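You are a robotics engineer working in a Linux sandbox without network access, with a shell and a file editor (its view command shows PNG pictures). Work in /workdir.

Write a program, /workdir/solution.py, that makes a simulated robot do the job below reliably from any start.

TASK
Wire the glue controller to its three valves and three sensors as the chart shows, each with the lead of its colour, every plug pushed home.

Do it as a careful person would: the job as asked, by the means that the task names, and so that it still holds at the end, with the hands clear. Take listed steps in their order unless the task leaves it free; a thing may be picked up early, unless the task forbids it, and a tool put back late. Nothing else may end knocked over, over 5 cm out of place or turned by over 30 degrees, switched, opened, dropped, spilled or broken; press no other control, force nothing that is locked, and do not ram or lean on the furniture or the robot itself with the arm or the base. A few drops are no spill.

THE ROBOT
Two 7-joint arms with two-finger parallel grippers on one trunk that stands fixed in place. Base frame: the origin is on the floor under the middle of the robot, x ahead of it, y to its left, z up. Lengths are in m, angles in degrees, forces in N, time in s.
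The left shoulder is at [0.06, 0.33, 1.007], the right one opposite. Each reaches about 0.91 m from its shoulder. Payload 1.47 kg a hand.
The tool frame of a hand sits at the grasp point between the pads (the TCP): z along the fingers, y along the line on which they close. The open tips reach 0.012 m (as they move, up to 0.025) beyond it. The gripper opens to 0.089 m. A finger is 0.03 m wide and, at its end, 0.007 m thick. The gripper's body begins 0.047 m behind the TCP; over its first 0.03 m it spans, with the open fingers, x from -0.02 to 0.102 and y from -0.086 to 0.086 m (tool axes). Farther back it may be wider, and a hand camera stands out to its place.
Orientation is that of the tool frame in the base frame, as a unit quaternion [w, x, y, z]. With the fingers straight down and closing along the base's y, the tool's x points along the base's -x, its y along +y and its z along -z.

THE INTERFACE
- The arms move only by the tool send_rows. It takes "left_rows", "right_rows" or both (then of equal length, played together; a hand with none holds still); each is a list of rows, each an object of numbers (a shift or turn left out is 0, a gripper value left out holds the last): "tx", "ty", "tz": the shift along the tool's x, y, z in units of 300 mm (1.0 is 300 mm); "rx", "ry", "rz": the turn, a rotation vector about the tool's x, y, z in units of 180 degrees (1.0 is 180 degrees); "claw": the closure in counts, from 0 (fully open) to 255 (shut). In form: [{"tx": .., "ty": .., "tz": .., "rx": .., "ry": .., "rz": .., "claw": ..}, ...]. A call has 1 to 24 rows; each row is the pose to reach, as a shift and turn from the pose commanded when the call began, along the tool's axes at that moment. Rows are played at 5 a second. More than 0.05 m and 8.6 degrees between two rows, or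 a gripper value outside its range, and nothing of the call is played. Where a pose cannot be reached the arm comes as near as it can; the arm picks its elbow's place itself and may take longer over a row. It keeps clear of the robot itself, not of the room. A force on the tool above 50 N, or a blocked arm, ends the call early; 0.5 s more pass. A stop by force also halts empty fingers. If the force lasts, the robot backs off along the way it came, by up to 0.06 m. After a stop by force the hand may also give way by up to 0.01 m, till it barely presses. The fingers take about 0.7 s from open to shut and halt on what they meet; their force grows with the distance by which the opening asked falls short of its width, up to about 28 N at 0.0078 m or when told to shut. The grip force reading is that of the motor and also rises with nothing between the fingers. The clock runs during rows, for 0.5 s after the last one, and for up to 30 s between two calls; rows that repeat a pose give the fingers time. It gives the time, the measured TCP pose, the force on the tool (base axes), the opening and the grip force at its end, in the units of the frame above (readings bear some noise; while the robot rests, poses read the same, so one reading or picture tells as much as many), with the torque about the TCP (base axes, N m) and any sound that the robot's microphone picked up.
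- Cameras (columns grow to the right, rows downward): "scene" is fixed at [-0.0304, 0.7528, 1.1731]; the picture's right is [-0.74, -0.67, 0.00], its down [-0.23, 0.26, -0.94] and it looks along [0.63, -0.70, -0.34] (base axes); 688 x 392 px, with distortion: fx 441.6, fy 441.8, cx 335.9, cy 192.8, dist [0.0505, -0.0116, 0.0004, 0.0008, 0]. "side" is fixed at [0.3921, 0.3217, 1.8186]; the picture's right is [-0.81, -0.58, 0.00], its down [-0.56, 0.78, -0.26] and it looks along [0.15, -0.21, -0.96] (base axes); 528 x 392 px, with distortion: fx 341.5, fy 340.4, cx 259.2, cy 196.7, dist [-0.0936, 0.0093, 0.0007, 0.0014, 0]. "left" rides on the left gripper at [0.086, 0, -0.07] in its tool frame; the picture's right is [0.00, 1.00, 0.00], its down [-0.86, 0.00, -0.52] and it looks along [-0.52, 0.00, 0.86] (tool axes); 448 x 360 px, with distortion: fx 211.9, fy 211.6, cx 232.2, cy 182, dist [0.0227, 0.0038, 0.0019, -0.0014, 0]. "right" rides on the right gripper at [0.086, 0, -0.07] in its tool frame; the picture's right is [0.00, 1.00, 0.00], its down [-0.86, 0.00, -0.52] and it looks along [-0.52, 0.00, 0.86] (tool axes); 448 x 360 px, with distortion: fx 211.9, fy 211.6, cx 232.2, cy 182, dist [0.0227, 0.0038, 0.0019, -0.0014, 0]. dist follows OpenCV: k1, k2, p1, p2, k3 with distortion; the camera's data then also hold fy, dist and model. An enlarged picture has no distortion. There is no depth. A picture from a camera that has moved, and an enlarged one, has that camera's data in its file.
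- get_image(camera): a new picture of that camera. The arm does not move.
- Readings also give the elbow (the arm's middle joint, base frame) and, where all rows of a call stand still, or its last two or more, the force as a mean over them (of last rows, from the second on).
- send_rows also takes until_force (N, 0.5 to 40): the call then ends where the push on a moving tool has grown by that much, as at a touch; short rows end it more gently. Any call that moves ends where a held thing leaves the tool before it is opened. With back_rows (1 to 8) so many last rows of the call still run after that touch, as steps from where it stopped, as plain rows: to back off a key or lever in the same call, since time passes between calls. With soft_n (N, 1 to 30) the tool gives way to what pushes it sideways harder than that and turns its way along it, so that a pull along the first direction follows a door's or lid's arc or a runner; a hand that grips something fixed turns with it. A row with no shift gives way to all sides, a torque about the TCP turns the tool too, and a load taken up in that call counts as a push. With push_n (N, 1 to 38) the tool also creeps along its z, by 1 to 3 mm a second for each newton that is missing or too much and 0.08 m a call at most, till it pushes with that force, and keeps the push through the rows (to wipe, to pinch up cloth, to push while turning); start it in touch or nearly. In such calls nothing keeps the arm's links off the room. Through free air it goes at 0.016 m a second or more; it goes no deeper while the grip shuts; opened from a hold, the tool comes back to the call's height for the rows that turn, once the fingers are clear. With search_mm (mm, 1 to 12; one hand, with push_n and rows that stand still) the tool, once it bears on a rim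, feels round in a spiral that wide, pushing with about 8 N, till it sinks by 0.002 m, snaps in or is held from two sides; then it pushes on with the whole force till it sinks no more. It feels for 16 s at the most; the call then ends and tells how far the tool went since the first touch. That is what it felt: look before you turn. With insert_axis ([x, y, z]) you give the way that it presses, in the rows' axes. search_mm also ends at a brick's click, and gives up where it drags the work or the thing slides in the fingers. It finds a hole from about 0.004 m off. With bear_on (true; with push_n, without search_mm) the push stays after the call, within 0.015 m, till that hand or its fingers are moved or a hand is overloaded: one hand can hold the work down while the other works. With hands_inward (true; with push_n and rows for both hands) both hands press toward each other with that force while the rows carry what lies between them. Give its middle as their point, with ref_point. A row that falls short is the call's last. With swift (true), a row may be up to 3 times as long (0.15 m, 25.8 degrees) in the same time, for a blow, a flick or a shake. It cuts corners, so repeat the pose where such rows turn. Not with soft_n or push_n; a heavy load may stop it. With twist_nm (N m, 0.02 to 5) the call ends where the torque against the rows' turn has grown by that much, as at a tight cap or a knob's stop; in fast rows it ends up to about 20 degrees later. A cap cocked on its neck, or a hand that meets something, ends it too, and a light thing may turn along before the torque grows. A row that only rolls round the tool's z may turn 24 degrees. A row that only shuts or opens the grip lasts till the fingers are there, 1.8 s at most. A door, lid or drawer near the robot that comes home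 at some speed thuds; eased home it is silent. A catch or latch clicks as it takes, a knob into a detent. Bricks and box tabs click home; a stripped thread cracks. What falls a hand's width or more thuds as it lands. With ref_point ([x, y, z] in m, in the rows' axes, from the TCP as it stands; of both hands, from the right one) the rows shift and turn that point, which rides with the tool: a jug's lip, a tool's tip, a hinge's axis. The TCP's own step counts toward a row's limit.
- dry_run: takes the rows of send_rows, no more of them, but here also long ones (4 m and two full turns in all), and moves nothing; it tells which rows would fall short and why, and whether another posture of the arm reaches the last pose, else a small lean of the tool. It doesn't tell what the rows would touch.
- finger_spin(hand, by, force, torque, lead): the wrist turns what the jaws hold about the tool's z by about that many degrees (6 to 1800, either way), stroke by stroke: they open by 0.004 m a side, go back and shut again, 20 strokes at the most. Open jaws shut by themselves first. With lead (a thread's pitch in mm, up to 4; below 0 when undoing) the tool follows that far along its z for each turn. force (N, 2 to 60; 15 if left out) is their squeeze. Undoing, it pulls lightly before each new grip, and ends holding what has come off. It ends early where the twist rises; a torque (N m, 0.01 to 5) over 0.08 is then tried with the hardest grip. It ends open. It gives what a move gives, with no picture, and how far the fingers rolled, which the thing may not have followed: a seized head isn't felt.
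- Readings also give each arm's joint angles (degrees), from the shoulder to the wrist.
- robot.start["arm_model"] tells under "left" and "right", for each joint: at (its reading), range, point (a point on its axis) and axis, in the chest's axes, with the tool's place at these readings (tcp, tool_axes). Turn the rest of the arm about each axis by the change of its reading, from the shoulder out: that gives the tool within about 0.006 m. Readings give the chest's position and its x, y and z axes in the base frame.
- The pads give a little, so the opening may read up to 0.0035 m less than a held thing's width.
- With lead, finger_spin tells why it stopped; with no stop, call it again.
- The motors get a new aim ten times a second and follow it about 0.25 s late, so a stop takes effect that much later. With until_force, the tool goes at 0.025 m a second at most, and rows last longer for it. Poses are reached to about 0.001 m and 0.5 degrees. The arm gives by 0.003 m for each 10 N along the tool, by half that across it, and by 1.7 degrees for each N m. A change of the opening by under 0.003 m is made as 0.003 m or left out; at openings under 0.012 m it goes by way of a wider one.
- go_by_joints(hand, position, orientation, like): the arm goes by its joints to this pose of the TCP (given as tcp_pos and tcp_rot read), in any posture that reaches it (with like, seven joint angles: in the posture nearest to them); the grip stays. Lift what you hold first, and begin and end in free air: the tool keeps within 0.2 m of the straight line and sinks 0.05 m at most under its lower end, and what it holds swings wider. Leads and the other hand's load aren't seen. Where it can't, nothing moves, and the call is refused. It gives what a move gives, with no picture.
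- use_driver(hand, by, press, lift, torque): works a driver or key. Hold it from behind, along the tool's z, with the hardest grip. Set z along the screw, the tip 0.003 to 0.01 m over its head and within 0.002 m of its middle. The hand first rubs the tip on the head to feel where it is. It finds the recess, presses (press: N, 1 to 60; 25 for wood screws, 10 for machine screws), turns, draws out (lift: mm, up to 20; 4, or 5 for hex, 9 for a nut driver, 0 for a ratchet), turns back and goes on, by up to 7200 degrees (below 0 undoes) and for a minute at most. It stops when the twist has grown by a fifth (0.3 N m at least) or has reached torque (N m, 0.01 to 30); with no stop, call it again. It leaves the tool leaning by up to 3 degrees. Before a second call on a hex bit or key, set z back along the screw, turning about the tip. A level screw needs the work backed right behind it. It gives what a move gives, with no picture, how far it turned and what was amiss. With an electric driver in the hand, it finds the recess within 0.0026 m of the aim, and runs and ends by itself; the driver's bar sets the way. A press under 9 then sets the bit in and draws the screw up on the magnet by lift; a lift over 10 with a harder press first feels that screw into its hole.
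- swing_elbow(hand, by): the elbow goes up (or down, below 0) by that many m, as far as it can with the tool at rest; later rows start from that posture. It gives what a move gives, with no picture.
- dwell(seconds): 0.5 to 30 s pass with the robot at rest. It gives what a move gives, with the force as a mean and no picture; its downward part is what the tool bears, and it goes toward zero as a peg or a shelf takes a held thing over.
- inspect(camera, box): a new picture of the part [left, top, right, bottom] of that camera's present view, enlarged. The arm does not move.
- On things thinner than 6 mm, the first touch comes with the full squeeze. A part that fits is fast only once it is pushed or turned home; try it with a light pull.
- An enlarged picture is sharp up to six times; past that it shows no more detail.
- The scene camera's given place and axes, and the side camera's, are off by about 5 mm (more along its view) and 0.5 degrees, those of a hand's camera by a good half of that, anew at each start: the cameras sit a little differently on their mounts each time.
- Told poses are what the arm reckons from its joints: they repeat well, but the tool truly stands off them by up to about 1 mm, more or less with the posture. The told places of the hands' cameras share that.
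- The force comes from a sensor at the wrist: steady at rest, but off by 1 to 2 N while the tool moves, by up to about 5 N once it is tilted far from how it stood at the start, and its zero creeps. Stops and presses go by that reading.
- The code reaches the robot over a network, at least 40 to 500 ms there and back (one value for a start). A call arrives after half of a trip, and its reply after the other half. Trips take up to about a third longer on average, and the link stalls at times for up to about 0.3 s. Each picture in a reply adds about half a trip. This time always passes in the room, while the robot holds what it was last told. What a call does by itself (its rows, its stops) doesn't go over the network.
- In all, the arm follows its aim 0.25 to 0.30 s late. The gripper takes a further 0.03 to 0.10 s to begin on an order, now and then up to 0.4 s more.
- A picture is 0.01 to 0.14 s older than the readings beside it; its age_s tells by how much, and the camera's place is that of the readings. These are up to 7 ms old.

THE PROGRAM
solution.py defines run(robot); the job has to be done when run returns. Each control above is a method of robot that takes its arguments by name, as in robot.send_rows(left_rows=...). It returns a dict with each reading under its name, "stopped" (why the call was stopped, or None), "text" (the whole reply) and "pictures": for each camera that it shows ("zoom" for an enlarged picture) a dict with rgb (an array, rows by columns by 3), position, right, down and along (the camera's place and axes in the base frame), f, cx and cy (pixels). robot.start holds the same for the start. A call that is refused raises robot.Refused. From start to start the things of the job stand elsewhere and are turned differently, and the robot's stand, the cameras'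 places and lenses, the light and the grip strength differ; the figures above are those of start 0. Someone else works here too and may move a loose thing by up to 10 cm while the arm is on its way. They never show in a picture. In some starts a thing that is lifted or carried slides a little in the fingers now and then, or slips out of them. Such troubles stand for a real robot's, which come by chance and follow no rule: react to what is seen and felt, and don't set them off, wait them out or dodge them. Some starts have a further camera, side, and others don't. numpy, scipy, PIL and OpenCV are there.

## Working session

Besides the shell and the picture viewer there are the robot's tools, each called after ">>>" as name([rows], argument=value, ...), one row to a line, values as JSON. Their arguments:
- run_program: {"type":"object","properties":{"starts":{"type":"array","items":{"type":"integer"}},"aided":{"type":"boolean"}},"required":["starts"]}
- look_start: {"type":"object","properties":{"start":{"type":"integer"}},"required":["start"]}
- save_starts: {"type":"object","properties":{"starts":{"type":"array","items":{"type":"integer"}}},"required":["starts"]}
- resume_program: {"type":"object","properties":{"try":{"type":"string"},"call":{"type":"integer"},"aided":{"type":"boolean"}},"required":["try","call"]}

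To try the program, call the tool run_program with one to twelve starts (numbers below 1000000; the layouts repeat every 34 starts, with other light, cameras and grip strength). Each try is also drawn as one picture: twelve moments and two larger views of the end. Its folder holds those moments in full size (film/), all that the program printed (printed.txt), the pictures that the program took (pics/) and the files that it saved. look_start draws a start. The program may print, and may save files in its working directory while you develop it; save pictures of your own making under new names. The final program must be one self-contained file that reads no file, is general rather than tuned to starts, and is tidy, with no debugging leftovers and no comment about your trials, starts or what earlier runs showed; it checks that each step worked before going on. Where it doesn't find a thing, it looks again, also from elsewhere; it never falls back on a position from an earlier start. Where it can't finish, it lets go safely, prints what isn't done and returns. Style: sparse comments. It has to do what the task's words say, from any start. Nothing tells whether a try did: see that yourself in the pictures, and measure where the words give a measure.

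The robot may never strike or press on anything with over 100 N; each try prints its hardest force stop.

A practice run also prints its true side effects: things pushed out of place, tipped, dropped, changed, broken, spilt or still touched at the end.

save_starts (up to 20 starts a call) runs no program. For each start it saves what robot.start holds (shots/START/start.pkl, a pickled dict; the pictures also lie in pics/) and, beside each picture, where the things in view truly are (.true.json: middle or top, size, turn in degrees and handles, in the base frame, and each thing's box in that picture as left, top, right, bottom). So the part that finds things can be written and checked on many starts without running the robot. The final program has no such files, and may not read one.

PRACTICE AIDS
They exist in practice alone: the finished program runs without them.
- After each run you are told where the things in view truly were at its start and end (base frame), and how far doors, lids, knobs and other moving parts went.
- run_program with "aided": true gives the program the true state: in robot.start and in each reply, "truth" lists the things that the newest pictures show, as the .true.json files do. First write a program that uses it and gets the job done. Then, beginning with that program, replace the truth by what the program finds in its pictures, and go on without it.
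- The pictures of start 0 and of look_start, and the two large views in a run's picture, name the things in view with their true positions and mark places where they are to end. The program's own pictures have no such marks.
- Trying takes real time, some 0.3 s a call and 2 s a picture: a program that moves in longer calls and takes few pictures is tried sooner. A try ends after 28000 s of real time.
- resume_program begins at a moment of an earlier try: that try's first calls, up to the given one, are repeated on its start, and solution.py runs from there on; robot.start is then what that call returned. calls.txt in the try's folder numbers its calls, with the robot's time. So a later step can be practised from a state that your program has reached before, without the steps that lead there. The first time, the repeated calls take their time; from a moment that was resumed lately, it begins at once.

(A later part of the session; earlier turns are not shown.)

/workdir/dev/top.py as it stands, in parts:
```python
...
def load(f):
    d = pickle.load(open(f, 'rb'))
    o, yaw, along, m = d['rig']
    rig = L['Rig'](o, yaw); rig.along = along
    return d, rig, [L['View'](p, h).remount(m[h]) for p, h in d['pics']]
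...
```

```bash
cd /workdir; grep -E 'TRIAL|RESULT|  R[0-9]' runs/016_start0/log.txt | cut -d']' -f2- | tr -d ',' | grep -vE 'R(0|2) ' | cut -c1-120 | head -125
```

```text
 TRIAL ('stepwise' 0 0 0) held [ 13.1  -1.8 -23.4] tilt 5
   R4 at [-7.2 0.4 0.1 0.1 -0.1 0.1] F [-4.3 -0.9 0.3] T [-0.05 0.03 -0.05] 
   R6 at [-6.1 0.4 0.4 0.0 -0.1 0.1] F [-5.8 -1.5 1.0] T [-0.05 0.08 -0.07] 
   R8 at [-5.2 0.4 0.2 -0.1 -0.2 0.0] F [-8.4 -2.7 2.1] T [-0.08 0.13 -0.11] 
   R10 at [-4.2 0.7 0.3 -0.2 -0.4 -0.1] F [-11.8 -3.6 3.3] T [-0.06 0.14 -0.13] 
   R12 at [-3.6 0.5 0.6 -0.0 -0.5 -0.1] F [-14.0 -3.4 4.1] T [-0.11 0.19 -0.14] 
   R14 at [0.2 0.6 0.1 -0.0 -0.3 0.0] F [-9.2 -2.5 2.3] T [-0.05 0.12 -0.08] snap
 RESULT ('stepwise' 0 0 0) True
 TRIAL ('stepwise' 1 0 0) held [ 13.5  -1.6 -23.2] tilt 4
   R4 at [-6.8 -0.7 -0.7 -0.2 -0.1 -0.1] F [-4.3 -1.8 1.8] T [-0.06 0.1 -0.07] 
   R6 at [-5.5 -0.5 -0.4 -0.3 -0.1 -0.0] F [-4.5 -1.9 1.5] T [-0.04 0.1 -0.08] 
   R8 at [-4.8 -0.5 -0.5 -0.2 -0.3 -0.1] F [-7.9 -2.9 2.8] T [-0.05 0.15 -0.1] 
   R10 at [-4.1 -0.6 -0.2 -0.2 -0.5 -0.2] F [-11.2 -3.2 3.9] T [-0.11 0.15 -0.13] 
   R12 at [-3.3 -0.2 -0.5 -0.2 -0.6 -0.3] F [-14.2 -4.0 5.2] T [-0.11 0.16 -0.16] 
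   R14 at [0.6 -0.5 -0.3 -0.2 -0.4 -0.2] F [-10.4 -3.4 5.1] T [-0.09 0.13 -0.1] snap
 RESULT ('stepwise' 1 0 0) True
 TRIAL ('stepwise' -1 0 0) held [ 13.1  -2.2 -23.3] tilt 6
   R4 at [-7.6 1.0 0.2 0.1 -0.1 -0.1] F [-4.0 0.9 1.1] T [0.0 0.04 0.02] 
   R6 at [-6.5 0.9 0.3 0.1 -0.3 -0.1] F [-5.9 0.4 1.6] T [0.0 0.06 0.01] 
   R8 at [-5.0 1.0 0.4 -0.1 -0.4 -0.2] F [-8.2 -0.1 2.8] T [-0.02 0.12 -0.01] 
   R10 at [-4.2 0.8 0.6 0.0 -0.6 0.1] F [-11.3 -1.0 3.5] T [-0.04 0.17 -0.04] 
   R12 at [-3.9 1.0 0.5 -0.0 -0.7 0.0] F [-13.6 -1.5 4.1] T [-0.05 0.23 -0.06] 
   R14 at [0.1 0.9 0.7 0.0 -0.5 0.1] F [-9.0 -0.4 2.6] T [-0.02 0.15 -0.02] snap
 RESULT ('stepwise' -1 0 0) True
 TRIAL ('stepwise' 0 1 0) held [ 13.7  -2.  -23.2] tilt 6
   R4 at [-7.3 0.2 -0.2 -0.3 -0.4 -0.4] F [-2.9 1.2 -1.6] T [0.09 0.13 0.08] 
   R6 at [-6.2 0.2 -0.4 -0.4 -0.5 -0.5] F [-5.6 0.7 -0.5] T [0.05 0.12 0.06] 
   R8 at [-4.8 0.2 -0.1 -0.4 -0.6 -0.5] F [-7.3 0.3 0.1] T [0.03 0.19 0.03] 
   R10 at [-4.1 0.3 -0.1 -0.4 -0.7 -0.6] F [-10.3 -0.4 0.9] T [0.02 0.19 0.0] 
   R12 at [-2.9 0.3 0.0 -0.3 -0.9 -0.6] F [-13.7 -1.4 2.3] T [-0.01 0.26 -0.03] 
   R14 at [0.7 0.2 -0.5 -0.2 -0.5 -0.5] F [-7.6 0.2 0.9] T [0.04 0.16 0.03] snap
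 RESULT ('stepwise' 0 1 0) True
 TRIAL ('stepwise' 0 -1 0) held [ 13.8  -1.5 -23.1] tilt 5
   R4 at [-6.9 0.1 0.8 -0.2 -0.3 0.1] F [-3.2 -0.5 -0.1] T [0.0 0.06 0.0] 
   R6 at [-6.3 0.4 1.0 -0.3 -0.4 -0.0] F [-5.6 -0.9 0.9] T [-0.01 0.09 -0.03] 
   R8 at [-4.9 0.3 0.8 -0.3 -0.4 -0.0] F [-7.3 -1.0 1.9] T [-0.06 0.1 -0.06] 
   R10 at [-4.2 0.3 1.0 -0.3 -0.6 -0.0] F [-9.9 -2.0 2.8] T [-0.02 0.13 -0.06] 
   R12 at [-3.4 0.3 1.3 -0.3 -0.8 -0.0] F [-13.0 -2.9 4.0] T [-0.05 0.19 -0.1] 
   R14 at [0.7 0.3 1.2 -0.3 -0.5 -0.0] F [-8.7 -1.4 2.1] T [-0.04 0.1 -0.05] snap
 RESULT ('stepwise' 0 -1 0) True
 TRIAL ('stepwise' 0 0 2) held [ 13.2  -1.7 -23.5] tilt 5
   R4 at [-7.5 -0.1 -0.1 0.1 -0.3 0.0] F [-4.1 -0.6 0.9] T [0.01 0.05 -0.02] 
   R6 at [-5.5 0.2 0.1 -0.0 -0.3 0.0] F [-5.6 -1.1 1.5] T [0.0 0.11 -0.03] 
   R8 at [-4.9 0.2 -0.1 -0.0 -0.4 -0.1] F [-7.8 -1.7 2.1] T [-0.02 0.12 -0.05] 
   R10 at [-4.5 0.2 -0.0 -0.0 -0.5 -0.1] F [-10.5 -2.3 3.1] T [-0.05 0.16 -0.08] 
   R12 at [-3.6 0.2 0.1 -0.1 -0.8 -0.2] F [-13.6 -3.0 4.4] T [-0.05 0.22 -0.1] 
   R14 at [0.6 0.1 -0.2 -0.0 -0.5 -0.1] F [-10.2 -1.7 2.3] T [-0.06 0.11 -0.05] snap
 RESULT ('stepwise' 0 0 2) True
 TRIAL ('stepwise' 0 0 -2) held [ 13.3  -2.1 -23.1] tilt 6
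   R4 at [-7.6 -0.4 0.2 0.2 -0.4 0.3] F [-3.3 0.9 0.8] T [0.07 0.06 0.06] 
   R6 at [-6.3 -0.2 0.1 0.1 -0.5 0.2] F [-5.9 0.2 1.4] T [0.07 0.1 0.04] 
   R8 at [-5.1 -0.4 0.4 0.1 -0.5 0.2] F [-7.0 0.0 1.4] T [0.05 0.07 0.03] 
   R10 at [-4.2 -0.2 0.4 0.3 -0.5 0.2] F [-10.7 -0.8 2.7] T [0.02 0.08 -0.01] 
   R12 at [-3.4 -0.2 0.3 0.1 -0.7 0.1] F [-13.5 -1.1 4.6] T [0.04 0.17 -0.02] 
   R14 at [0.5 -0.3 0.4 0.1 -0.4 0.2] F [-8.0 0.2 3.5] T [0.01 0.14 -0.02] snap
 RESULT ('stepwise' 0 0 -2) True
 TRIAL ('stepwise' 2 0 0) held [ 13.4  -1.7 -22.9] tilt 6
   R4 at [-7.7 -1.4 0.0 -0.1 -0.1 -0.3] F [-3.6 -2.8 1.7] T [-0.04 -0.02 -0.09] 
   R6 at [-6.4 -1.4 0.1 -0.1 -0.1 -0.3] F [-5.3 -3.2 2.5] T [-0.04 0.05 -0.09] 
   R8 at [-4.8 -1.6 0.1 -0.1 -0.2 -0.3] F [-7.8 -3.5 3.4] T [-0.07 0.07 -0.12] 
   R10 at [-4.3 -1.5 0.1 0.0 -0.3 -0.4] F [-10.1 -4.2 4.2] T [-0.06 0.11 -0.13] 
   R12 at [-3.7 -1.4 0.3 -0.1 -0.5 -0.4] F [-12.8 -4.9 5.0] T [-0.08 0.13 -0.16] 
   R14 at [0.0 -1.4 0.1 -0.1 -0.3 -0.3] F [-8.7 -3.8 4.2] T [-0.11 0.12 -0.13] snap
 RESULT ('stepwise' 2 0 0) True
 TRIAL ('stepwise' -2 0 0) held [ 13.2  -2.4 -23. ] tilt 7
   R4 at [-8.4 1.6 0.1 0.1 0.2 0.4] F [-2.5 2.3 1.0] T [0.05 0.04 0.07] 
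   R6 at [-6.9 1.7 0.2 0.3 -0.1 0.3] F [-5.2 2.2 1.1] T [0.04 0.08 0.07] 
   R8 at [-5.5 1.8 0.3 0.1 0.1 0.2] F [-6.8 1.2 2.8] T [0.01 0.08 0.03] 
   R10 at [-4.9 1.7 0.4 0.0 -0.2 0.1] F [-10.1 0.9 3.4] T [0.02 0.1 0.03] 
   R12 at [-4.0 2.1 0.4 0.0 -0.2 0.1] F [-13.1 -0.8 5.0] T [-0.01 0.17 -0.02] 
   R14 at [-0.4 1.9 0.2 0.0 -0.1 0.1] F [-8.8 -0.2 3.9] T [0.03 0.12 0.01] snap
 RESULT ('stepwise' -2 0 0) True
 TRIAL ('stepwise' 0 2 0) held [ 12.5  -1.9 -22.9] tilt 7
   R4 at [-7.2 0.2 -0.8 -0.2 -0.8 0.1] F [-4.7 -1.4 -0.8] T [0.02 0.19 -0.01] 
   R6 at [-5.9 0.2 -0.8 -0.3 -0.8 -0.0] F [-5.4 -1.7 -0.8] T [0.02 0.22 -0.02] 
   R8 at [-4.9 0.2 -0.9 -0.3 -0.9 -0.0] F [-8.6 -2.2 0.5] T [-0.03 0.23 -0.07] 
   R10 at [-4.4 0.4 -0.9 -0.3 -1.0 -0.0] F [-11.7 -3.0 1.6] T [-0.02 0.28 -0.07] 
   R12 at [-3.6 0.2 -0.6 -0.3 -1.1 -0.2] F [-13.4 -3.2 2.1] T [-0.07 0.33 -0.11] 
   R14 at [0.3 0.2 -1.0 -0.3 -0.9 -0.0] F [-9.4 -2.2 0.5] T [-0.02 0.25 -0.05] snap
 RESULT ('stepwise' 0 2 0) True
 TRIAL ('stepwise' 0 -2 0) held [ 13.4  -1.8 -23.1] tilt 6
   R4 at [-9.0 0.5 -0.6 0.0 -0.5 -0.2] F [-5.9 -0.9 1.1] T [-0.06 0.11 -0.04] 
   R6 at [-8.9 0.8 -1.2 0.2 -0.6 -0.2] F [-9.8 -1.1 2.8] T [-0.05 0.2 -0.03] 
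   R8 at [-8.9 0.9 -1.1 0.0 -0.8 -0.2] F [-13.5 -1.9 4.0] T [-0.08 0.18 -0.05] 
   R10 at [-8.8 1.3 -1.7 0.0 -1.2 -0.3] F [-19.6 -3.2 5.5] T [-0.07 0.28 -0.06] 
   R12 at [-8.7 1.7 -2.2 0.0 -1.2 -0.3] F [-22.6 -3.7 6.3] T [-0.1 0.34 -0.1] 
   R14 at [-8.6 1.3 -2.8 0.2 -1.5 -0.5] F [-26.1 -3.8 6.1] T [-0.12 0.43 -0.12] 
   R16 at [5.4 0.9 -3.8 0.1 -0.6 0.1] F [-23.0 -2.3 0.1] T [-0.09 0.55 -0.02] 
   R18 at [5.5 0.9 -3.7 0.1 -0.7 0.1] F [-26.7 -2.9 0.7] T [-0.09 0.62 -0.04] 
   R20 at [5.9 1.0 -3.8 0.1 -1.1 -0.1] F [-31.3 -4.5 2.2] T [-0.16 0.7 -0.07] 
 RESULT ('stepwise' 0 -2 0) False
 TRIAL ('stepwise' 0 0 4) held [ -1.5  -2.1 -24.3] tilt 8
   R4 at [-9.3 -0.6 -0.1 0.0 -0.2 -0.5] F [-7.1 -1.7 2.7] T [-0.05 0.08 -0.05] 
   R6 at [-9.1 -0.5 0.0 0.0 -0.7 -0.5] F [-14.1 -3.6 4.7] T [-0.11 0.18 -0.07] 
   R8 at [-9.1 -0.5 0.1 0.0 -0.9 -0.5] F [-17.6 -4.4 6.1] T [-0.11 0.23 -0.09] 
   R10 at [-9.0 -0.5 0.1 0.0 -1.1 -0.6] F [-23.0 -6.5 8.4] T [-0.1 0.29 -0.13] 
   R12 at [-8.9 -0.5 0.2 -0.0 -1.4 -0.7] F [-26.2 -7.4 9.7] T [-0.09 0.32 -0.15] 
   R14 at [-8.7 -0.3 0.5 -0.0 -1.6 -0.8] F [-32.7 -8.9 12.1] T [-0.13 0.41 -0.19] 
 RESULT ('stepwise' 0 0 4) False
 TRIAL ('stepwise' 0 0 -4) held [ -2.   -1.9 -23.7] tilt 7
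   R4 at [-8.5 0.3 0.4 0.0 -0.4 -0.2] F [-6.1 -1.2 0.5] T [0.01 0.13 0.01] 
   R6 at [-8.4 0.3 0.5 -0.1 -0.6 -0.3] F [-12.7 -2.9 2.7] T [0.0 0.16 -0.03] 
   R8 at [-8.3 0.3 0.6 -0.1 -0.8 -0.2] F [-16.0 -4.0 3.8] T [0.01 0.17 -0.04] 
   R10 at [-8.3 0.3 0.5 -0.1 -0.6 -0.3] F [-22.5 -5.4 6.0] T [-0.06 0.24 -0.12] 
   R12 at [-8.3 0.3 0.6 -0.1 -0.8 -0.3] F [-25.8 -6.3 7.4] T [-0.08 0.26 -0.14] 
   R14 at [-8.3 0.3 0.6 -0.1 -0.9 -0.2] F [-29.1 -7.5 8.3] T [-0.05 0.28 -0.14] 
 RESULT ('stepwise' 0 0 -4) False
 TRIAL ('stepwise' 3 0 0) held [ -1.8  -1.9 -24.2] tilt 7
   R4 at [-9.5 0.3 -1.1 0.3 -0.6 -0.3] F [-7.6 -1.1 1.1] T [-0.02 0.15 -0.01] 
   R6 at [-9.4 0.7 -1.6 0.4 -0.9 -0.3] F [-11.2 -2.2 2.5] T [-0.01 0.19 -0.01] 
   R8 at [-9.3 0.9 -1.7 0.3 -1.1 -0.5] F [-16.8 -3.2 4.7] T [-0.07 0.3 -0.05] 
   R10 at [-9.2 1.3 -2.2 0.3 -1.2 -0.5] F [-19.9 -3.9 5.4] T [-0.07 0.3 -0.06] 
   R12 at [-8.8 1.5 -2.8 0.3 -1.7 -0.5] F [-23.8 -4.5 5.6] T [-0.08 0.4 -0.08] 
   R14 at [-8.7 1.6 -2.8 0.3 -1.8 -0.5] F [-27.0 -5.2 6.9] T [-0.13 0.47 -0.12] 
   R16 at [-8.5 1.9 -3.3 0.1 -2.2 -0.8] F [-3.8 -0.7 1.5] T [-0.03 0.04 -0.05] 
   R18 at [-8.6 2.1 -3.5 0.2 -2.0 -0.6] F [-38.9 -7.6 9.5] T [-0.22 0.59 -0.3] 
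 RESULT ('stepwise' 3 0 0) False
 TRIAL ('stepwise' 0 3 0) held [ -1.7  -1.9 -23.9] tilt 9
   R4 at [-9.1 0.1 -0.1 -0.1 -0.6 0.2] F [-8.3 -1.4 2.9] T [0.0 0.1 0.07] 
   R6 at [-9.0 0.2 -0.0 -0.1 -0.9 0.2] F [-14.0 -3.4 4.7] T [-0.01 0.15 0.04] 
   R8 at [-8.9 0.2 -0.0 -0.1 -1.1 0.0] F [-17.5 -4.5 5.8] T [0.0 0.21 0.03] 
   R10 at [-8.8 0.2 0.1 -0.1 -1.3 0.0] F [-24.3 -6.2 7.9] T [-0.03 0.29 -0.03] 
   R12 at [-8.7 0.2 0.2 -0.2 -1.4 -0.1] F [-27.7 -7.3 9.5] T [0.0 0.33 -0.05] 
   R14 at [-8.7 0.3 0.2 -0.2 -1.7 -0.1] F [-30.8 -8.1 10.6] T [0.0 0.37 -0.07] 
 RESULT ('stepwise' 0 3 0) False
```

```bash
cd /workdir; grep -E 'TRIAL|RESULT|  R[0-9]' runs/016_start1/log.txt | cut -d']' -f2- | tr -d ',' | grep -E 'TRIAL|R4 |R12|R1[468]|R2[02]' | cut -c1-110 | head -80; grep -E '^\[1[0-9] ' runs/016_start1/log.txt | head -0; python3 - <<'EOF'
import pickle
s=pickle.load(open('/workdir/shots/0/start.pkl','rb'))
for h in ('left','right'):
    m=s['arm_model'][h]
    print(h, {k:v for k,v in m.items() if k!='joints'} if isinstance(m,dict) else '')
    for j in (m['joints'] if isinstance(m,dict) and 'joints' in m else m): print('  ',j)
EOF
```

```text
 TRIAL ('stepwise' 0 0 0) held [ 11.2   0.5 -26.3] tilt 4
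   R4 at [-8.0 1.0 -0.1 -0.2 -0.5 -0.1] F [-5.6 0.6 1.6] T [-0.09 0.09 -0.04] 
   R12 at [-4.7 1.1 0.5 -0.3 -1.0 -0.0] F [-14.9 -1.1 5.6] T [-0.11 0.23 -0.1] 
   R14 at [-0.4 1.2 0.3 -0.3 -0.7 -0.0] F [-10.2 -0.3 3.1] T [-0.05 0.12 -0.03] snap
 TRIAL ('stepwise' 1 0 0) held [ 12.6  -0.  -26.5] tilt 4
   R4 at [-6.7 -0.4 -0.0 -0.3 -0.1 0.3] F [-5.1 -0.8 0.8] T [0.0 0.16 -0.01] 
   R12 at [-3.7 -0.4 0.1 -0.3 -0.5 0.3] F [-14.2 -2.4 4.8] T [-0.09 0.25 -0.1] 
   R14 at [0.3 -0.3 0.2 -0.3 -0.4 0.3] F [-10.6 -1.9 2.6] T [-0.06 0.18 -0.04] snap
 TRIAL ('stepwise' -1 0 0) held [ 12.5  -0.7 -26.3] tilt 3
   R4 at [-7.4 0.9 -0.2 -0.1 -0.4 -0.1] F [-4.3 0.9 1.0] T [0.1 0.05 0.06] 
   R12 at [-3.6 1.1 0.0 -0.1 -0.8 -0.3] F [-13.3 -0.4 4.9] T [0.04 0.21 0.01] 
   R14 at [0.6 0.9 0.1 0.0 -0.7 -0.2] F [-9.0 0.2 2.9] T [0.03 0.16 0.02] snap
 TRIAL ('stepwise' 0 1 0) held [ 11.8  -0.3 -26.2] tilt 3
   R4 at [-7.6 0.1 -0.5 0.1 -0.3 0.2] F [-4.5 0.6 -0.2] T [0.02 0.21 0.0] 
   R12 at [-3.6 0.6 -0.2 -0.0 -0.8 0.0] F [-15.0 -2.6 3.4] T [-0.06 0.28 -0.1] 
   R14 at [-0.0 0.7 -0.5 -0.0 -0.5 0.1] F [-9.9 -1.4 0.8] T [-0.07 0.2 -0.08] snap
 TRIAL ('stepwise' 0 -1 0) held [ 12.5  -0.5 -26.8] tilt 3
   R4 at [-7.8 0.3 0.1 -0.4 -0.2 0.4] F [-3.7 -0.8 1.2] T [-0.03 0.02 -0.01] 
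   R12 at [-3.7 0.4 0.2 -0.6 -0.6 0.2] F [-14.4 -3.6 7.3] T [-0.09 0.18 -0.11] 
   R14 at [0.4 0.4 0.2 -0.4 -0.4 0.2] F [-9.3 -2.0 5.0] T [-0.11 0.13 -0.08] snap
 TRIAL ('stepwise' 0 0 2) held [ 12.6  -0.6 -26.4] tilt 4
   R4 at [-7.1 0.1 0.1 -0.0 -0.3 0.1] F [-4.6 -1.5 0.0] T [0.02 0.11 -0.02] 
   R12 at [-3.1 0.1 0.2 -0.1 -0.7 -0.1] F [-16.2 -3.3 5.5] T [-0.06 0.16 -0.08] 
   R14 at [0.4 0.2 -0.2 -0.0 -0.4 0.0] F [-11.4 -2.6 3.4] T [-0.1 0.14 -0.08] snap
 TRIAL ('stepwise' 0 0 -2) held [ 12.3  -0.5 -26. ] tilt 4
   R4 at [-7.4 -0.0 0.0 0.2 0.1 0.1] F [-4.1 -0.2 2.0] T [0.0 0.03 -0.01] 
   R12 at [-3.4 0.1 0.4 0.2 -0.7 -0.0] F [-14.7 -1.8 6.1] T [-0.05 0.14 -0.05] 
   R14 at [0.5 -0.2 0.5 0.2 -0.5 0.1] F [-9.8 -0.9 3.7] T [-0.05 0.08 -0.04] snap
 TRIAL ('stepwise' 2 0 0) held [ 12.2  -0.5 -26.1] tilt 3
   R4 at [-9.7 0.3 -0.3 -0.0 -0.5 0.0] F [-7.6 -1.2 1.9] T [-0.05 0.19 -0.05] 
   R12 at [-9.1 1.2 -1.7 0.2 -1.5 -0.1] F [-24.9 -3.0 6.5] T [-0.07 0.43 -0.06] 
   R14 at [-8.9 1.4 -2.2 0.1 -1.7 -0.2] F [-28.3 -3.9 7.6] T [-0.12 0.55 -0.11] 
 TRIAL ('stepwise' -2 0 0) held [ 12.5  -0.6 -25.5] tilt 5
   R4 at [-7.5 1.9 0.1 0.2 -0.1 0.1] F [-3.4 1.6 1.3] T [0.05 0.15 0.06] 
   R12 at [-3.8 2.2 0.2 -0.1 -0.4 -0.1] F [-12.1 -1.8 5.3] T [0.0 0.22 -0.05] 
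   R14 at [-3.1 2.1 0.2 0.2 -0.5 -0.1] F [-14.6 -1.3 6.2] T [0.0 0.25 -0.05] 
   R16 at [1.2 1.8 0.1 0.1 -0.5 0.0] F [-11.4 0.1 4.1] T [0.0 0.22 -0.04] snap
 TRIAL ('stepwise' 0 2 0) held [ 11.5  -0.5 -25.5] tilt 5
   R4 at [-8.1 0.3 -1.1 -0.2 -0.4 0.3] F [-4.1 -0.4 -1.1] T [-0.06 0.12 -0.05] 
   R12 at [-4.0 0.2 -0.8 -0.1 -0.8 0.2] F [-14.5 -2.8 3.8] T [-0.13 0.27 -0.13] 
   R14 at [0.0 0.1 -1.2 -0.1 -0.6 0.2] F [-9.6 -1.4 0.9] T [-0.11 0.19 -0.08] snap
 TRIAL ('stepwise' 0 -2 0) held [ 11.9  -0.4 -25.7] tilt 4
   R4 at [-7.5 0.4 1.2 -0.2 -0.0 0.3] F [-5.4 -0.9 3.8] T [-0.02 -0.02 -0.04] 
   R12 at [-3.7 0.6 1.7 -0.3 -0.3 0.1] F [-14.0 -3.1 7.7] T [-0.06 0.1 -0.1] 
   R14 at [0.5 0.2 1.4 0.1 -0.1 0.0] F [-10.0 -2.3 5.8] T [-0.05 0.14 -0.04] snap
 TRIAL ('stepwise' 0 0 4) held [ 12.2  -0.9 -25.6] tilt 5
   R4 at [-6.9 0.2 -0.7 0.1 -0.1 -0.1] F [-4.2 -1.1 -0.8] T [-0.04 0.08 -0.04] 
   R12 at [-3.5 0.1 -0.7 0.2 -0.6 -0.1] F [-12.8 -2.6 2.8] T [-0.05 0.2 -0.07] 
   R14 at [0.5 0.1 -0.8 0.2 -0.4 -0.1] F [-9.0 -1.6 0.6] T [-0.08 0.16 -0.07] snap
 TRIAL ('stepwise' 0 0 -4) held [ 11.8  -0.3 -25.8] tilt 7
   R4 at [-7.4 0.6 0.2 -0.1 0.1 0.1] F [-3.1 -0.4 0.9] T [0.04 0.04 0.01] 
   R12 at [-4.2 0.6 0.5 -0.2 -0.5 -0.1] F [-14.7 -2.8 6.0] T [-0.01 0.23 -0.07] 
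   R14 at [-3.6 0.7 0.5 -0.3 -0.7 -0.0] F [-18.3 -3.9 7.7] T [-0.01 0.25 -0.08] 
   R16 at [-3.1 0.6 0.6 -0.2 -0.8 -0.1] F [-20.7 -3.4 8.6] T [-0.03 0.28 -0.09] 
   R18 at [-0.8 0.7 -0.1 -0.2 -1.1 -0.1] F [-19.9 -3.2 7.2] T [0.01 0.39 -0.06] 
   R20 at [-0.6 0.7 0.0 -0.2 -1.3 -0.1] F [-22.7 -3.2 8.1] T [-0.06 0.39 -0.1] 
   R22 at [-0.3 0.8 0.1 -0.2 -1.4 -0.2] F [-26.9 -4.5 9.9] T [-0.1 0.49 -0.14] 
 TRIAL ('stepwise' 3 0 0) held [ 11.5  -0.  -25.8] tilt 6
   R4 at [-8.0 -1.6 -0.1 -0.4 -0.3 -0.0] F [-4.5 -3.0 2.5] T [-0.11 0.08 -0.11] 
   R12 at [-3.9 -1.8 0.2 -0.5 -0.7 -0.1] F [-13.1 -5.0 6.2] T [-0.14 0.21 -0.16] 
   R14 at [-3.2 -1.9 0.2 -0.5 -0.7 -0.1] F [-15.4 -4.5 7.5] T [-0.13 0.29 -0.15] 
   R16 at [0.6 -1.7 0.3 -0.5 -0.6 -0.1] F [-11.4 -4.9 6.2] T [-0.14 0.24 -0.11] snap
 TRIAL ('stepwise' 0 3 0) held [ 11.4  -0.4 -26.1] tilt 7
   R4 at [-8.4 0.2 -2.1 0.1 -0.2 0.2] F [-2.9 0.5 -2.3] T [-0.02 0.23 0.02] 
   R12 at [-3.7 0.4 -1.8 0.1 -0.9 0.1] F [-12.8 -1.0 1.9] T [-0.06 0.33 -0.04] 
   R14 at [-2.7 0.4 -2.0 0.1 -0.9 0.0] F [-15.2 -1.8 3.4] T [-0.04 0.36 -0.05] 
   R16 at [0.7 0.2 -1.8 0.1 -0.8 0.2] F [-11.0 -0.5 1.1] T [-0.05 0.28 -0.03] snap
 TRIAL ('stepwise' 0 -3 0) held [ 11.3   0.1 -25.8] tilt 4
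   R4 at [-9.4 0.4 -0.5 0.1 -0.6 0.2] F [-8.1 0.1 1.2] T [-0.1 0.18 -0.09] 
   R12 at [-8.7 0.9 -1.6 0.1 -1.6 -0.1] F [-24.9 -3.3 6.2] T [-0.11 0.44 -0.1] 
   R14 at [-8.5 0.9 -2.1 0.2 -1.6 -0.0] F [-27.2 -3.2 7.2] T [-0.12 0.45 -0.1] 
   R16 at [1.2 0.9 -2.2 0.1 -0.6 -0.5] F [-1.8 0.5 0.6] T [-0.1 0.06 -0.06] 
   R18 at [1.6 0.7 -2.6 0.1 -1.3 -0.1] F [-14.4 -2.0 3.2] T [-0.09 0.34 -0.07] 
   R20 at [1.7 0.7 -2.5 0.2 -1.5 -0.1] F [-18.6 -1.8 5.2] T [-0.12 0.42 -0.1] 
   R22 at [2.0 0.9 -2.6 0.0 -1.8 -0.2] F [-23.0 -3.2 7.0] T [-0.12 0.48 -0.1] 
left {'at': [75.34, -44.25, -41.97, 124.52, -27.81, 91.11, -138.08], 'range': [[-175.0, 175.0], [-116.0, 118.0], [-175.0, 175.0], [-3.0, 181.0], [-175.0, 175.0], [-95.0, 178.0], [-175.0, 175.0]], 'point': [[0.06, 0.33, 0.0], [0.06, 0.33, 0.0], [0.0082, 0.5278, 0.2099], [0.0493, 0.5096, 0.2371], [0.3272, 0.3089, 0.313], [0.3272, 0.3089, 0.313], [0.3839, 0.258, 0.2162]], 'axis': [[0.0, 0.0, -1.0], [0.9674, 0.2531, 0.0], [0.1766, -0.6751, -0.7163], [0.5981, 0.6516, -0.4666], [-0.7442, 0.6676, -0.0217], [0.6678, 0.7444, -0.0002], [-0.0016, 0.0016, 1.0]], 'slides': [False, False, False, False, False, False, False], 'tcp': [0.3842, 0.2577, 0.0664], 'tool_axes': [[-1.0, -0.0005, -0.0016], [-0.0005, 1.0, -0.0016], [0.0016, -0.0016, -1.0]]}
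   at
   range
   point
   axis
   slides
   tcp
   tool_axes
right {'at': [52.7, -18.13, -14.54, 110.32, -4.43, 87.24, -140.88], 'range': [[-175.0, 175.0], [-116.0, 118.0], [-175.0, 175.0], [-3.0, 181.0], [-175.0, 175.0], [-95.0, 178.0], [-175.0, 175.0]], 'point': [[0.06, -0.33, 0.0], [0.06, -0.33, 0.0], [0.0047, -0.4025, 0.2784], [0.0445, -0.3721, 0.2943], [0.3168, -0.1589, 0.3552], [0.3168, -0.1589, 0.3552], [0.3758, -0.1109, 0.2582]], 'axis': [[0.0, 0.0, 1.0], [-0.7955, 0.6059, 0.0], [-0.1886, -0.2476, 0.9503], [-0.6255, 0.7763, 0.0781], [0.7755, 0.6296, -0.0474], [-0.6303, 0.7764, 0.001], [-0.0001, 0.0012, -1.0]], 'slides': [False, False, False, False, False, False, False], 'tcp': [0.3757, -0.1107, 0.1085], 'tool_axes': [[-1.0, 0.0009, 0.0001], [0.0009, 1.0, 0.0012], [-0.0001, 0.0012, -1.0]]}
   at
   range
   point
   axis
   slides
   tcp
   tool_axes
```

```bash
cd /workdir; grep 'mv l' runs/015_start0/log.txt | grep '1.04, ' | sed -E 's/mv l.*w [0-9.]* //' | awk 'NR%2==1' | tr '\n' ' '; echo; grep 'mv r' runs/015_start0/log.txt | grep '1.04, ' | sed -E 's/mv r.*w [0-9.]* //' | awk 'NR%2==1' | tr '\n' ' '; echo; grep -E '^\[(50[5-9]|51[0-6]|52[0-9]) ' runs/015_start0/log.txt | grep 'mv l' | cut -c1-200; echo; grep -h ' mv ' runs/015_start[123]/log.txt | grep 'err \[' | grep -v stopped | awk -F'err \\[' '{split($2,a,/[],]/); m=0; for(i=1;i<=3;i++){v=a[i]<0?-a[i]:a[i]; if(v>m)m=v}; if(m>3.5) print}' | cut -c1-190 | head -30
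```

```text
[27 38]    [16, -38, -13, 145, -12, 51, 10]   [67 86]    [143, 44, -151, 144, 30, 56, -24]   [104 133]    [139, 46, -148, 145, 33, 57, -26]   [143 178]    [129, 50, -142, 143, 40, 63, -32]   [183 223]    [122, 56, -138, 143, 47, 67, -37]   [233 290]    [118, 58, -136, 141, 49, 71, -39]   [270 335]    [113, 62, -135, 142, 55, 74, -44]   [312 389]    [124, 53, -139, 142, 44, 66, -36]   [346 435]    [127, 51, -141, 142, 42, 64, -33]   [380 480]    [129, 51, -142, 143, 40, 63, -32]   [414 526]    [131, 49, -143, 143, 39, 62, -31]   [448 573]    [133, 48, -144, 143, 37, 61, -30]   [482 619]    [133, 48, -144, 143, 37, 60, -30]   [516 666]    [135, 48, -145, 143, 36, 60, -29]   [544 697]    [83, -77, -46, 140, -65, 91, 51]   [572 726]    [81, -75, -47, 140, -64, 90, 50]   
[27 38]    [20, -31, 4, 140, -9, 50, 28]   [67 86]    [26, -31, -2, 140, -12, 51, 31]   [104 133]    [153, 43, -139, 140, 28, 55, -1]   [143 178]    [77, -44, -40, 138, -46, 66, 57]   [183 223]    [86, -50, -45, 138, -52, 71, 61]   [233 290]    [95, -57, -48, 137, -59, 80, 66]   [270 335]    [101, -63, -49, 136, -64, 86, 69]   [312 389]    [57, -36, -26, 140, -33, 56, 47]   [346 435]    [56, -35, -26, 140, -32, 56, 46]   [380 480]    [56, -36, -26, 140, -32, 56, 46]   [414 526]    [53, -35, -24, 140, -30, 56, 44]   [448 573]    [52, -35, -23, 140, -29, 55, 44]   [482 619]    [51, -34, -22, 140, -28, 55, 44]   [516 666]    [49, -33, -21, 140, -27, 54, 43]   [544 697]    [49, -33, -20, 140, -27, 54, 43]   [572 726]    [49, -33, -20, 140, -27, 54, 42]   
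[505 648]    mv l [0.497, -0.21, 0.845, -82.699, 30.0, 0.0] err  F [-0.5, -0.6, -0.6] w 0.0288 [78, 45, -40, 91, 70, 44, -78]  
[507 650]    mv l [0.554, -0.201, 0.845, -81.852, 30.0, 0.0] err  F [-0.9, -0.7, -0.4] w 0.0288 [70, 51, -39, 80, 68, 48, -77]  
[509 652]    mv l [0.561, -0.245, 0.795, -81.849, 29.928, 0.0] err  F [-0.3, -0.6, -0.3] w 0.0288 [67, 63, -36, 67, 70, 47, -73]  
[510 653]    mv l [0.561, -0.245, 0.773, -81.849, 29.928, 0.0] err  F [-0.6, -0.4, -0.6] w 0.0288 [66, 65, -35, 66, 70, 46, -74]  
[511 654]    mv l [0.561, -0.245, 0.773, -81.849, 29.928, 0.0] err  F [-0.4, -0.3, -0.3] w 0.0151 [66, 65, -35, 66, 70, 46, -74]  
[512 657]    mv l [0.516, -0.279, 0.796, -70.089, 30.0, 0.0] err  F [-0.3, 0.2, -0.9] w 0.0151 [77, 62, -40, 72, 70, 39, -58]  
[513 659]    mv l [0.516, -0.279, 0.771, -70.089, 30.0, 0.0] err [-0.6, 0.4, 1.7, -0.1, 0.3, 0.0] F [-0.2, 0.1, -0.2] w 0.0151 [76, 64, -38, 72, 72, 37, -59] stopped in row 6 (left hand): the force on
[514 660]    mv l [0.515, -0.279, 0.772, -70.17, 30.292, 0.031] err  F [-0.4, -0.6, -0.7] w 0.0273 [76, 64, -38, 72, 72, 37, -59]  
[515 662]    mv l [0.515, -0.279, 0.85, -70.17, 30.292, 0.031] err  F [-0.3, -0.6, -0.4] w 0.0273 [78, 56, -41, 73, 65, 42, -54]  
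[516 666]    mv l [0.436, 0.329, 1.04, -0.089, 22.0, -0.0] err  F [-0.6, -0.6, -1.1] w 0.0888 [135, 48, -145, 143, 36, 60, -29]  
[522 671]    mv l [0.465, -0.209, 0.845, -97.544, 30.0, 0.0] err  F [-1.0, -0.8, 0.2] w 0.0288 [175, -72, -105, 92, -62, 47, -20]  
[524 672]    mv l [0.523, -0.216, 0.845, -97.912, 30.0, 0.0] err [-36.5, 4.9, -0.1, 0.5, -0.0, -0.3] F [-1.3, -0.5, -0.4] w 0.0288 [175, -89, -89, 85, -79, 62, -19]  
[526 673]    mv l [0.52, -0.254, 0.791, -100.886, 37.069, 0.0] err [-32.1, 42.3, 53.5, 3.5, -6.9, 0.2] F [-0.4, -0.3, -0.1] w 0.0288 [175, -88, -89, 86, -79, 62, -19]  
[527 674]    mv l [0.519, -0.257, 0.769, -100.886, 37.069, 0.0] err [-29.8, 44.8, 74.2, 3.5, -6.9, 0.2] F [-0.7, -0.5, -0.1] w 0.0288 [175, -89, -90, 85, -79, 62, -19]  
[528 675]    mv l [0.49, -0.212, 0.843, -97.429, 30.208, 0.158] err  F [-1.0, -0.7, -0.4] w 0.0328 [175, -89, -90, 85, -79, 62, -19]  
[529 676]    mv l [0.521, -0.25, 0.828, -100.886, 37.069, 0.0] err [-30.3, 37.4, 14.3, 3.5, -6.5, -0.2] F [-0.9, -0.7, -0.3] w 0.0328 [175, -89, -89, 85, -79, 62, -20]  

[67 117]    mv l [0.337, 0.23, 1.04, -0.099, 22.0, 0.0] err [-3.9, 0.5, -1.3, 0.1, 0.5, -0.2] F [-0.1, -0.5, -0.6] w 0.0887 [142, 80, -144, 151, 45, 82, -21]  
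[87 152]    mv l [0.337, 0.23, 1.04, -0.099, 22.0, 0.0] err [-4.2, 0.6, -1.2, -0.1, 0.5, -0.3] F [0.4, -0.8, -0.2] w 0.0883 [147, 76, -145, 152, 41, 78, -17]  
[100 172]    mv r [0.38, -0.58, 0.96, -0.099, 30.0, 20.0] err [-4.8, 0.1, -0.0, -0.5, 0.8, -0.0] F [-0.6, 0.4, 0.4] w 0.0289 [33, -78, -72, 139, -46, 63, -4]  
[110 191]    mv r [0.38, -0.578, 0.96, -0.099, 30.0, 20.0] err [-4.5, 0.3, -0.4, -0.6, 0.7, 0.0] F [-0.6, 0.5, 0.5] w 0.0293 [33, -78, -72, 139, -46, 63, -4]  
[112 193]    mv r [0.38, -0.558, 0.96, -0.099, 30.0, 20.0] err [-4.4, -0.2, 0.3, -0.6, 0.7, 0.0] F [-0.6, 0.5, 0.2] w 0.0293 [32, -77, -71, 142, -46, 61, -2]  
[117 203]    mv r [0.38, -0.58, 0.96, -0.099, 30.0, 20.0] err [-5.3, -0.5, -0.4, -0.5, 0.8, -0.0] F [-0.8, 0.6, 0.5] w 0.0293 [33, -77, -72, 139, -46, 62, -5]  
[127 221]    mv r [0.38, -0.536, 0.96, -0.099, 30.0, 20.0] err [-5.2, -0.6, -0.4, -0.3, 0.8, -0.1] F [-0.5, 0.6, 0.4] w 0.0289 [30, -77, -70, 146, -45, 59, -1]  
[129 224]    mv r [0.38, -0.517, 0.96, -0.099, 30.0, 20.0] err [-5.1, -0.4, -0.5, -0.3, 0.8, -0.1] F [-0.2, 0.4, 0.4] w 0.0289 [29, -76, -68, 149, -45, 58, 1]  
[134 233]    mv r [0.38, -0.558, 0.96, -0.099, 30.0, 20.0] err [-4.7, -0.5, -0.3, -0.3, 0.8, -0.1] F [-0.3, 0.0, 0.3] w 0.0289 [32, -77, -71, 142, -46, 61, -3]  
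[144 250]    mv r [0.381, -0.486, 0.96, -0.099, 30.0, 20.0] err [-4.2, -0.5, -0.1, -0.5, 0.7, -0.1] F [-0.3, 0.4, 0.1] w 0.0293 [28, -76, -66, 154, -44, 55, 4]  
[146 252]    mv r [0.381, -0.477, 0.96, -0.099, 30.0, 20.0] err [-4.4, -0.4, -0.1, -0.4, 0.8, -0.0] F [-0.2, 0.3, 0.1] w 0.0293 [28, -76, -65, 155, -44, 55, 5]  
[151 260]    mv r [0.38, -0.58, 0.96, -0.099, 30.0, 20.0] err [-5.3, -0.4, -0.1, -0.5, 0.8, -0.0] F [-0.2, 0.5, 0.3] w 0.0293 [32, -75, -73, 139, -44, 61, -6]  
[161 278]    mv r [0.38, -0.577, 0.96, -0.099, 30.0, 20.0] err [-5.2, -0.1, 0.1, -0.4, 0.5, -0.0] F [-0.4, 0.6, 0.2] w 0.0289 [32, -75, -72, 140, -44, 61, -6]  
[163 280]    mv r [0.38, -0.557, 0.96, -0.099, 30.0, 20.0] err [-4.7, -0.3, -0.1, -0.4, 0.5, -0.0] F [-0.5, 0.4, 0.3] w 0.0289 [31, -74, -71, 143, -44, 59, -4]  
[168 289]    mv r [0.38, -0.58, 0.96, -0.099, 30.0, 20.0] err [-5.2, 0.0, -0.0, -0.5, 0.5, -0.0] F [-0.7, 0.2, 0.3] w 0.0289 [32, -74, -73, 139, -43, 61, -7]  
[178 306]    mv r [0.38, -0.543, 0.96, -0.099, 30.0, 20.0] err [-4.3, -0.6, -0.1, -0.7, 0.6, -0.1] F [-0.5, 0.4, 0.2] w 0.0293 [30, -74, -70, 145, -43, 58, -3]  
[180 308]    mv r [0.38, -0.521, 0.96, -0.099, 30.0, 20.0] err [-4.7, -0.4, 0.2, -0.6, 0.6, -0.1] F [-0.8, 0.6, 0.1] w 0.0293 [28, -74, -68, 149, -43, 56, -1]  
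[185 316]    mv r [0.38, -0.561, 0.96, -0.099, 30.0, 20.0] err [-5.2, -0.2, -0.0, -0.5, 0.6, -0.0] F [-0.5, 0.8, 0.0] w 0.0293 [31, -74, -71, 142, -43, 59, -5]  
[195 333]    mv r [0.381, -0.486, 0.96, -0.099, 30.0, 20.0] err [-4.4, 0.0, 0.1, -0.5, 0.8, 0.1] F [-0.8, 0.6, 0.1] w 0.0289 [27, -73, -66, 154, -42, 54, 2]  
[197 335]    mv r [0.381, -0.477, 0.96, -0.099, 30.0, 20.0] err [-4.2, -0.1, 0.2, -0.5, 0.8, 0.1] F [-0.6, 0.2, 0.0] w 0.0289 [26, -73, -65, 155, -42, 53, 3]  
[202 344]    mv r [0.38, -0.58, 0.96, -0.099, 30.0, 20.0] err [-5.9, -0.2, -0.4, -0.5, 0.8, 0.1] F [-0.5, 0.7, 0.3] w 0.0289 [31, -72, -73, 140, -42, 59, -8]  
[212 362]    mv r [0.38, -0.577, 0.96, -0.099, 30.0, 20.0] err [-5.6, 0.1, 0.1, -0.5, 0.7, -0.1] F [-0.6, 0.6, 0.4] w 0.0293 [31, -72, -72, 140, -41, 59, -8]  
[214 364]    mv r [0.38, -0.557, 0.96, -0.099, 30.0, 20.0] err [-5.9, 0.0, 0.1, -0.5, 0.7, -0.1] F [-0.5, 0.4, -0.2] w 0.0293 [29, -72, -71, 143, -41, 58, -6]  
[219 374]    mv r [0.38, -0.58, 0.96, -0.099, 30.0, 20.0] err [-5.9, 0.0, -0.3, -0.5, 0.7, -0.1] F [-0.4, 0.9, 0.0] w 0.0293 [31, -72, -73, 140, -41, 59, -9]  
[229 392]    mv r [0.38, -0.543, 0.96, -0.099, 30.0, 20.0] err [-5.4, 0.1, 0.3, -0.5, 0.9, -0.0] F [-0.3, 0.8, 0.2] w 0.0283 [28, -71, -70, 146, -40, 56, -5]  
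[231 394]    mv r [0.38, -0.521, 0.96, -0.099, 30.0, 20.0] err [-5.5, 0.3, 0.2, -0.5, 0.9, -0.0] F [-0.3, 0.6, -0.1] w 0.0283 [27, -71, -68, 149, -40, 54, -3]  
[236 402]    mv r [0.38, -0.561, 0.96, -0.099, 30.0, 20.0] err [-5.6, 0.0, -0.6, -0.5, 0.9, -0.0] F [-0.2, 0.6, 0.1] w 0.0283 [29, -71, -71, 143, -40, 57, -7]  
[246 420]    mv r [0.381, -0.484, 0.96, -0.099, 30.0, 20.0] err [-4.6, 0.1, 0.3, -0.5, 0.8, 0.1] F [-0.4, 0.9, -0.1] w 0.0293 [25, -71, -64, 154, -39, 52, 0]  
[248 422]    mv r [0.381, -0.478, 0.96, -0.099, 30.0, 20.0] err [-5.1, -0.1, 0.4, -0.5, 0.8, -0.0] F [-0.3, 0.7, 0.1] w 0.0293 [25, -70, -64, 155, -38, 51, 0]  
[253 431]    mv r [0.38, -0.58, 0.96, -0.099, 30.0, 20.0] err [-5.8, 0.1, 0.2, -0.5, 0.8, 0.1] F [-0.6, 1.0, 0.2] w 0.0293 [30, -69, -73, 140, -38, 57, -10]  
```

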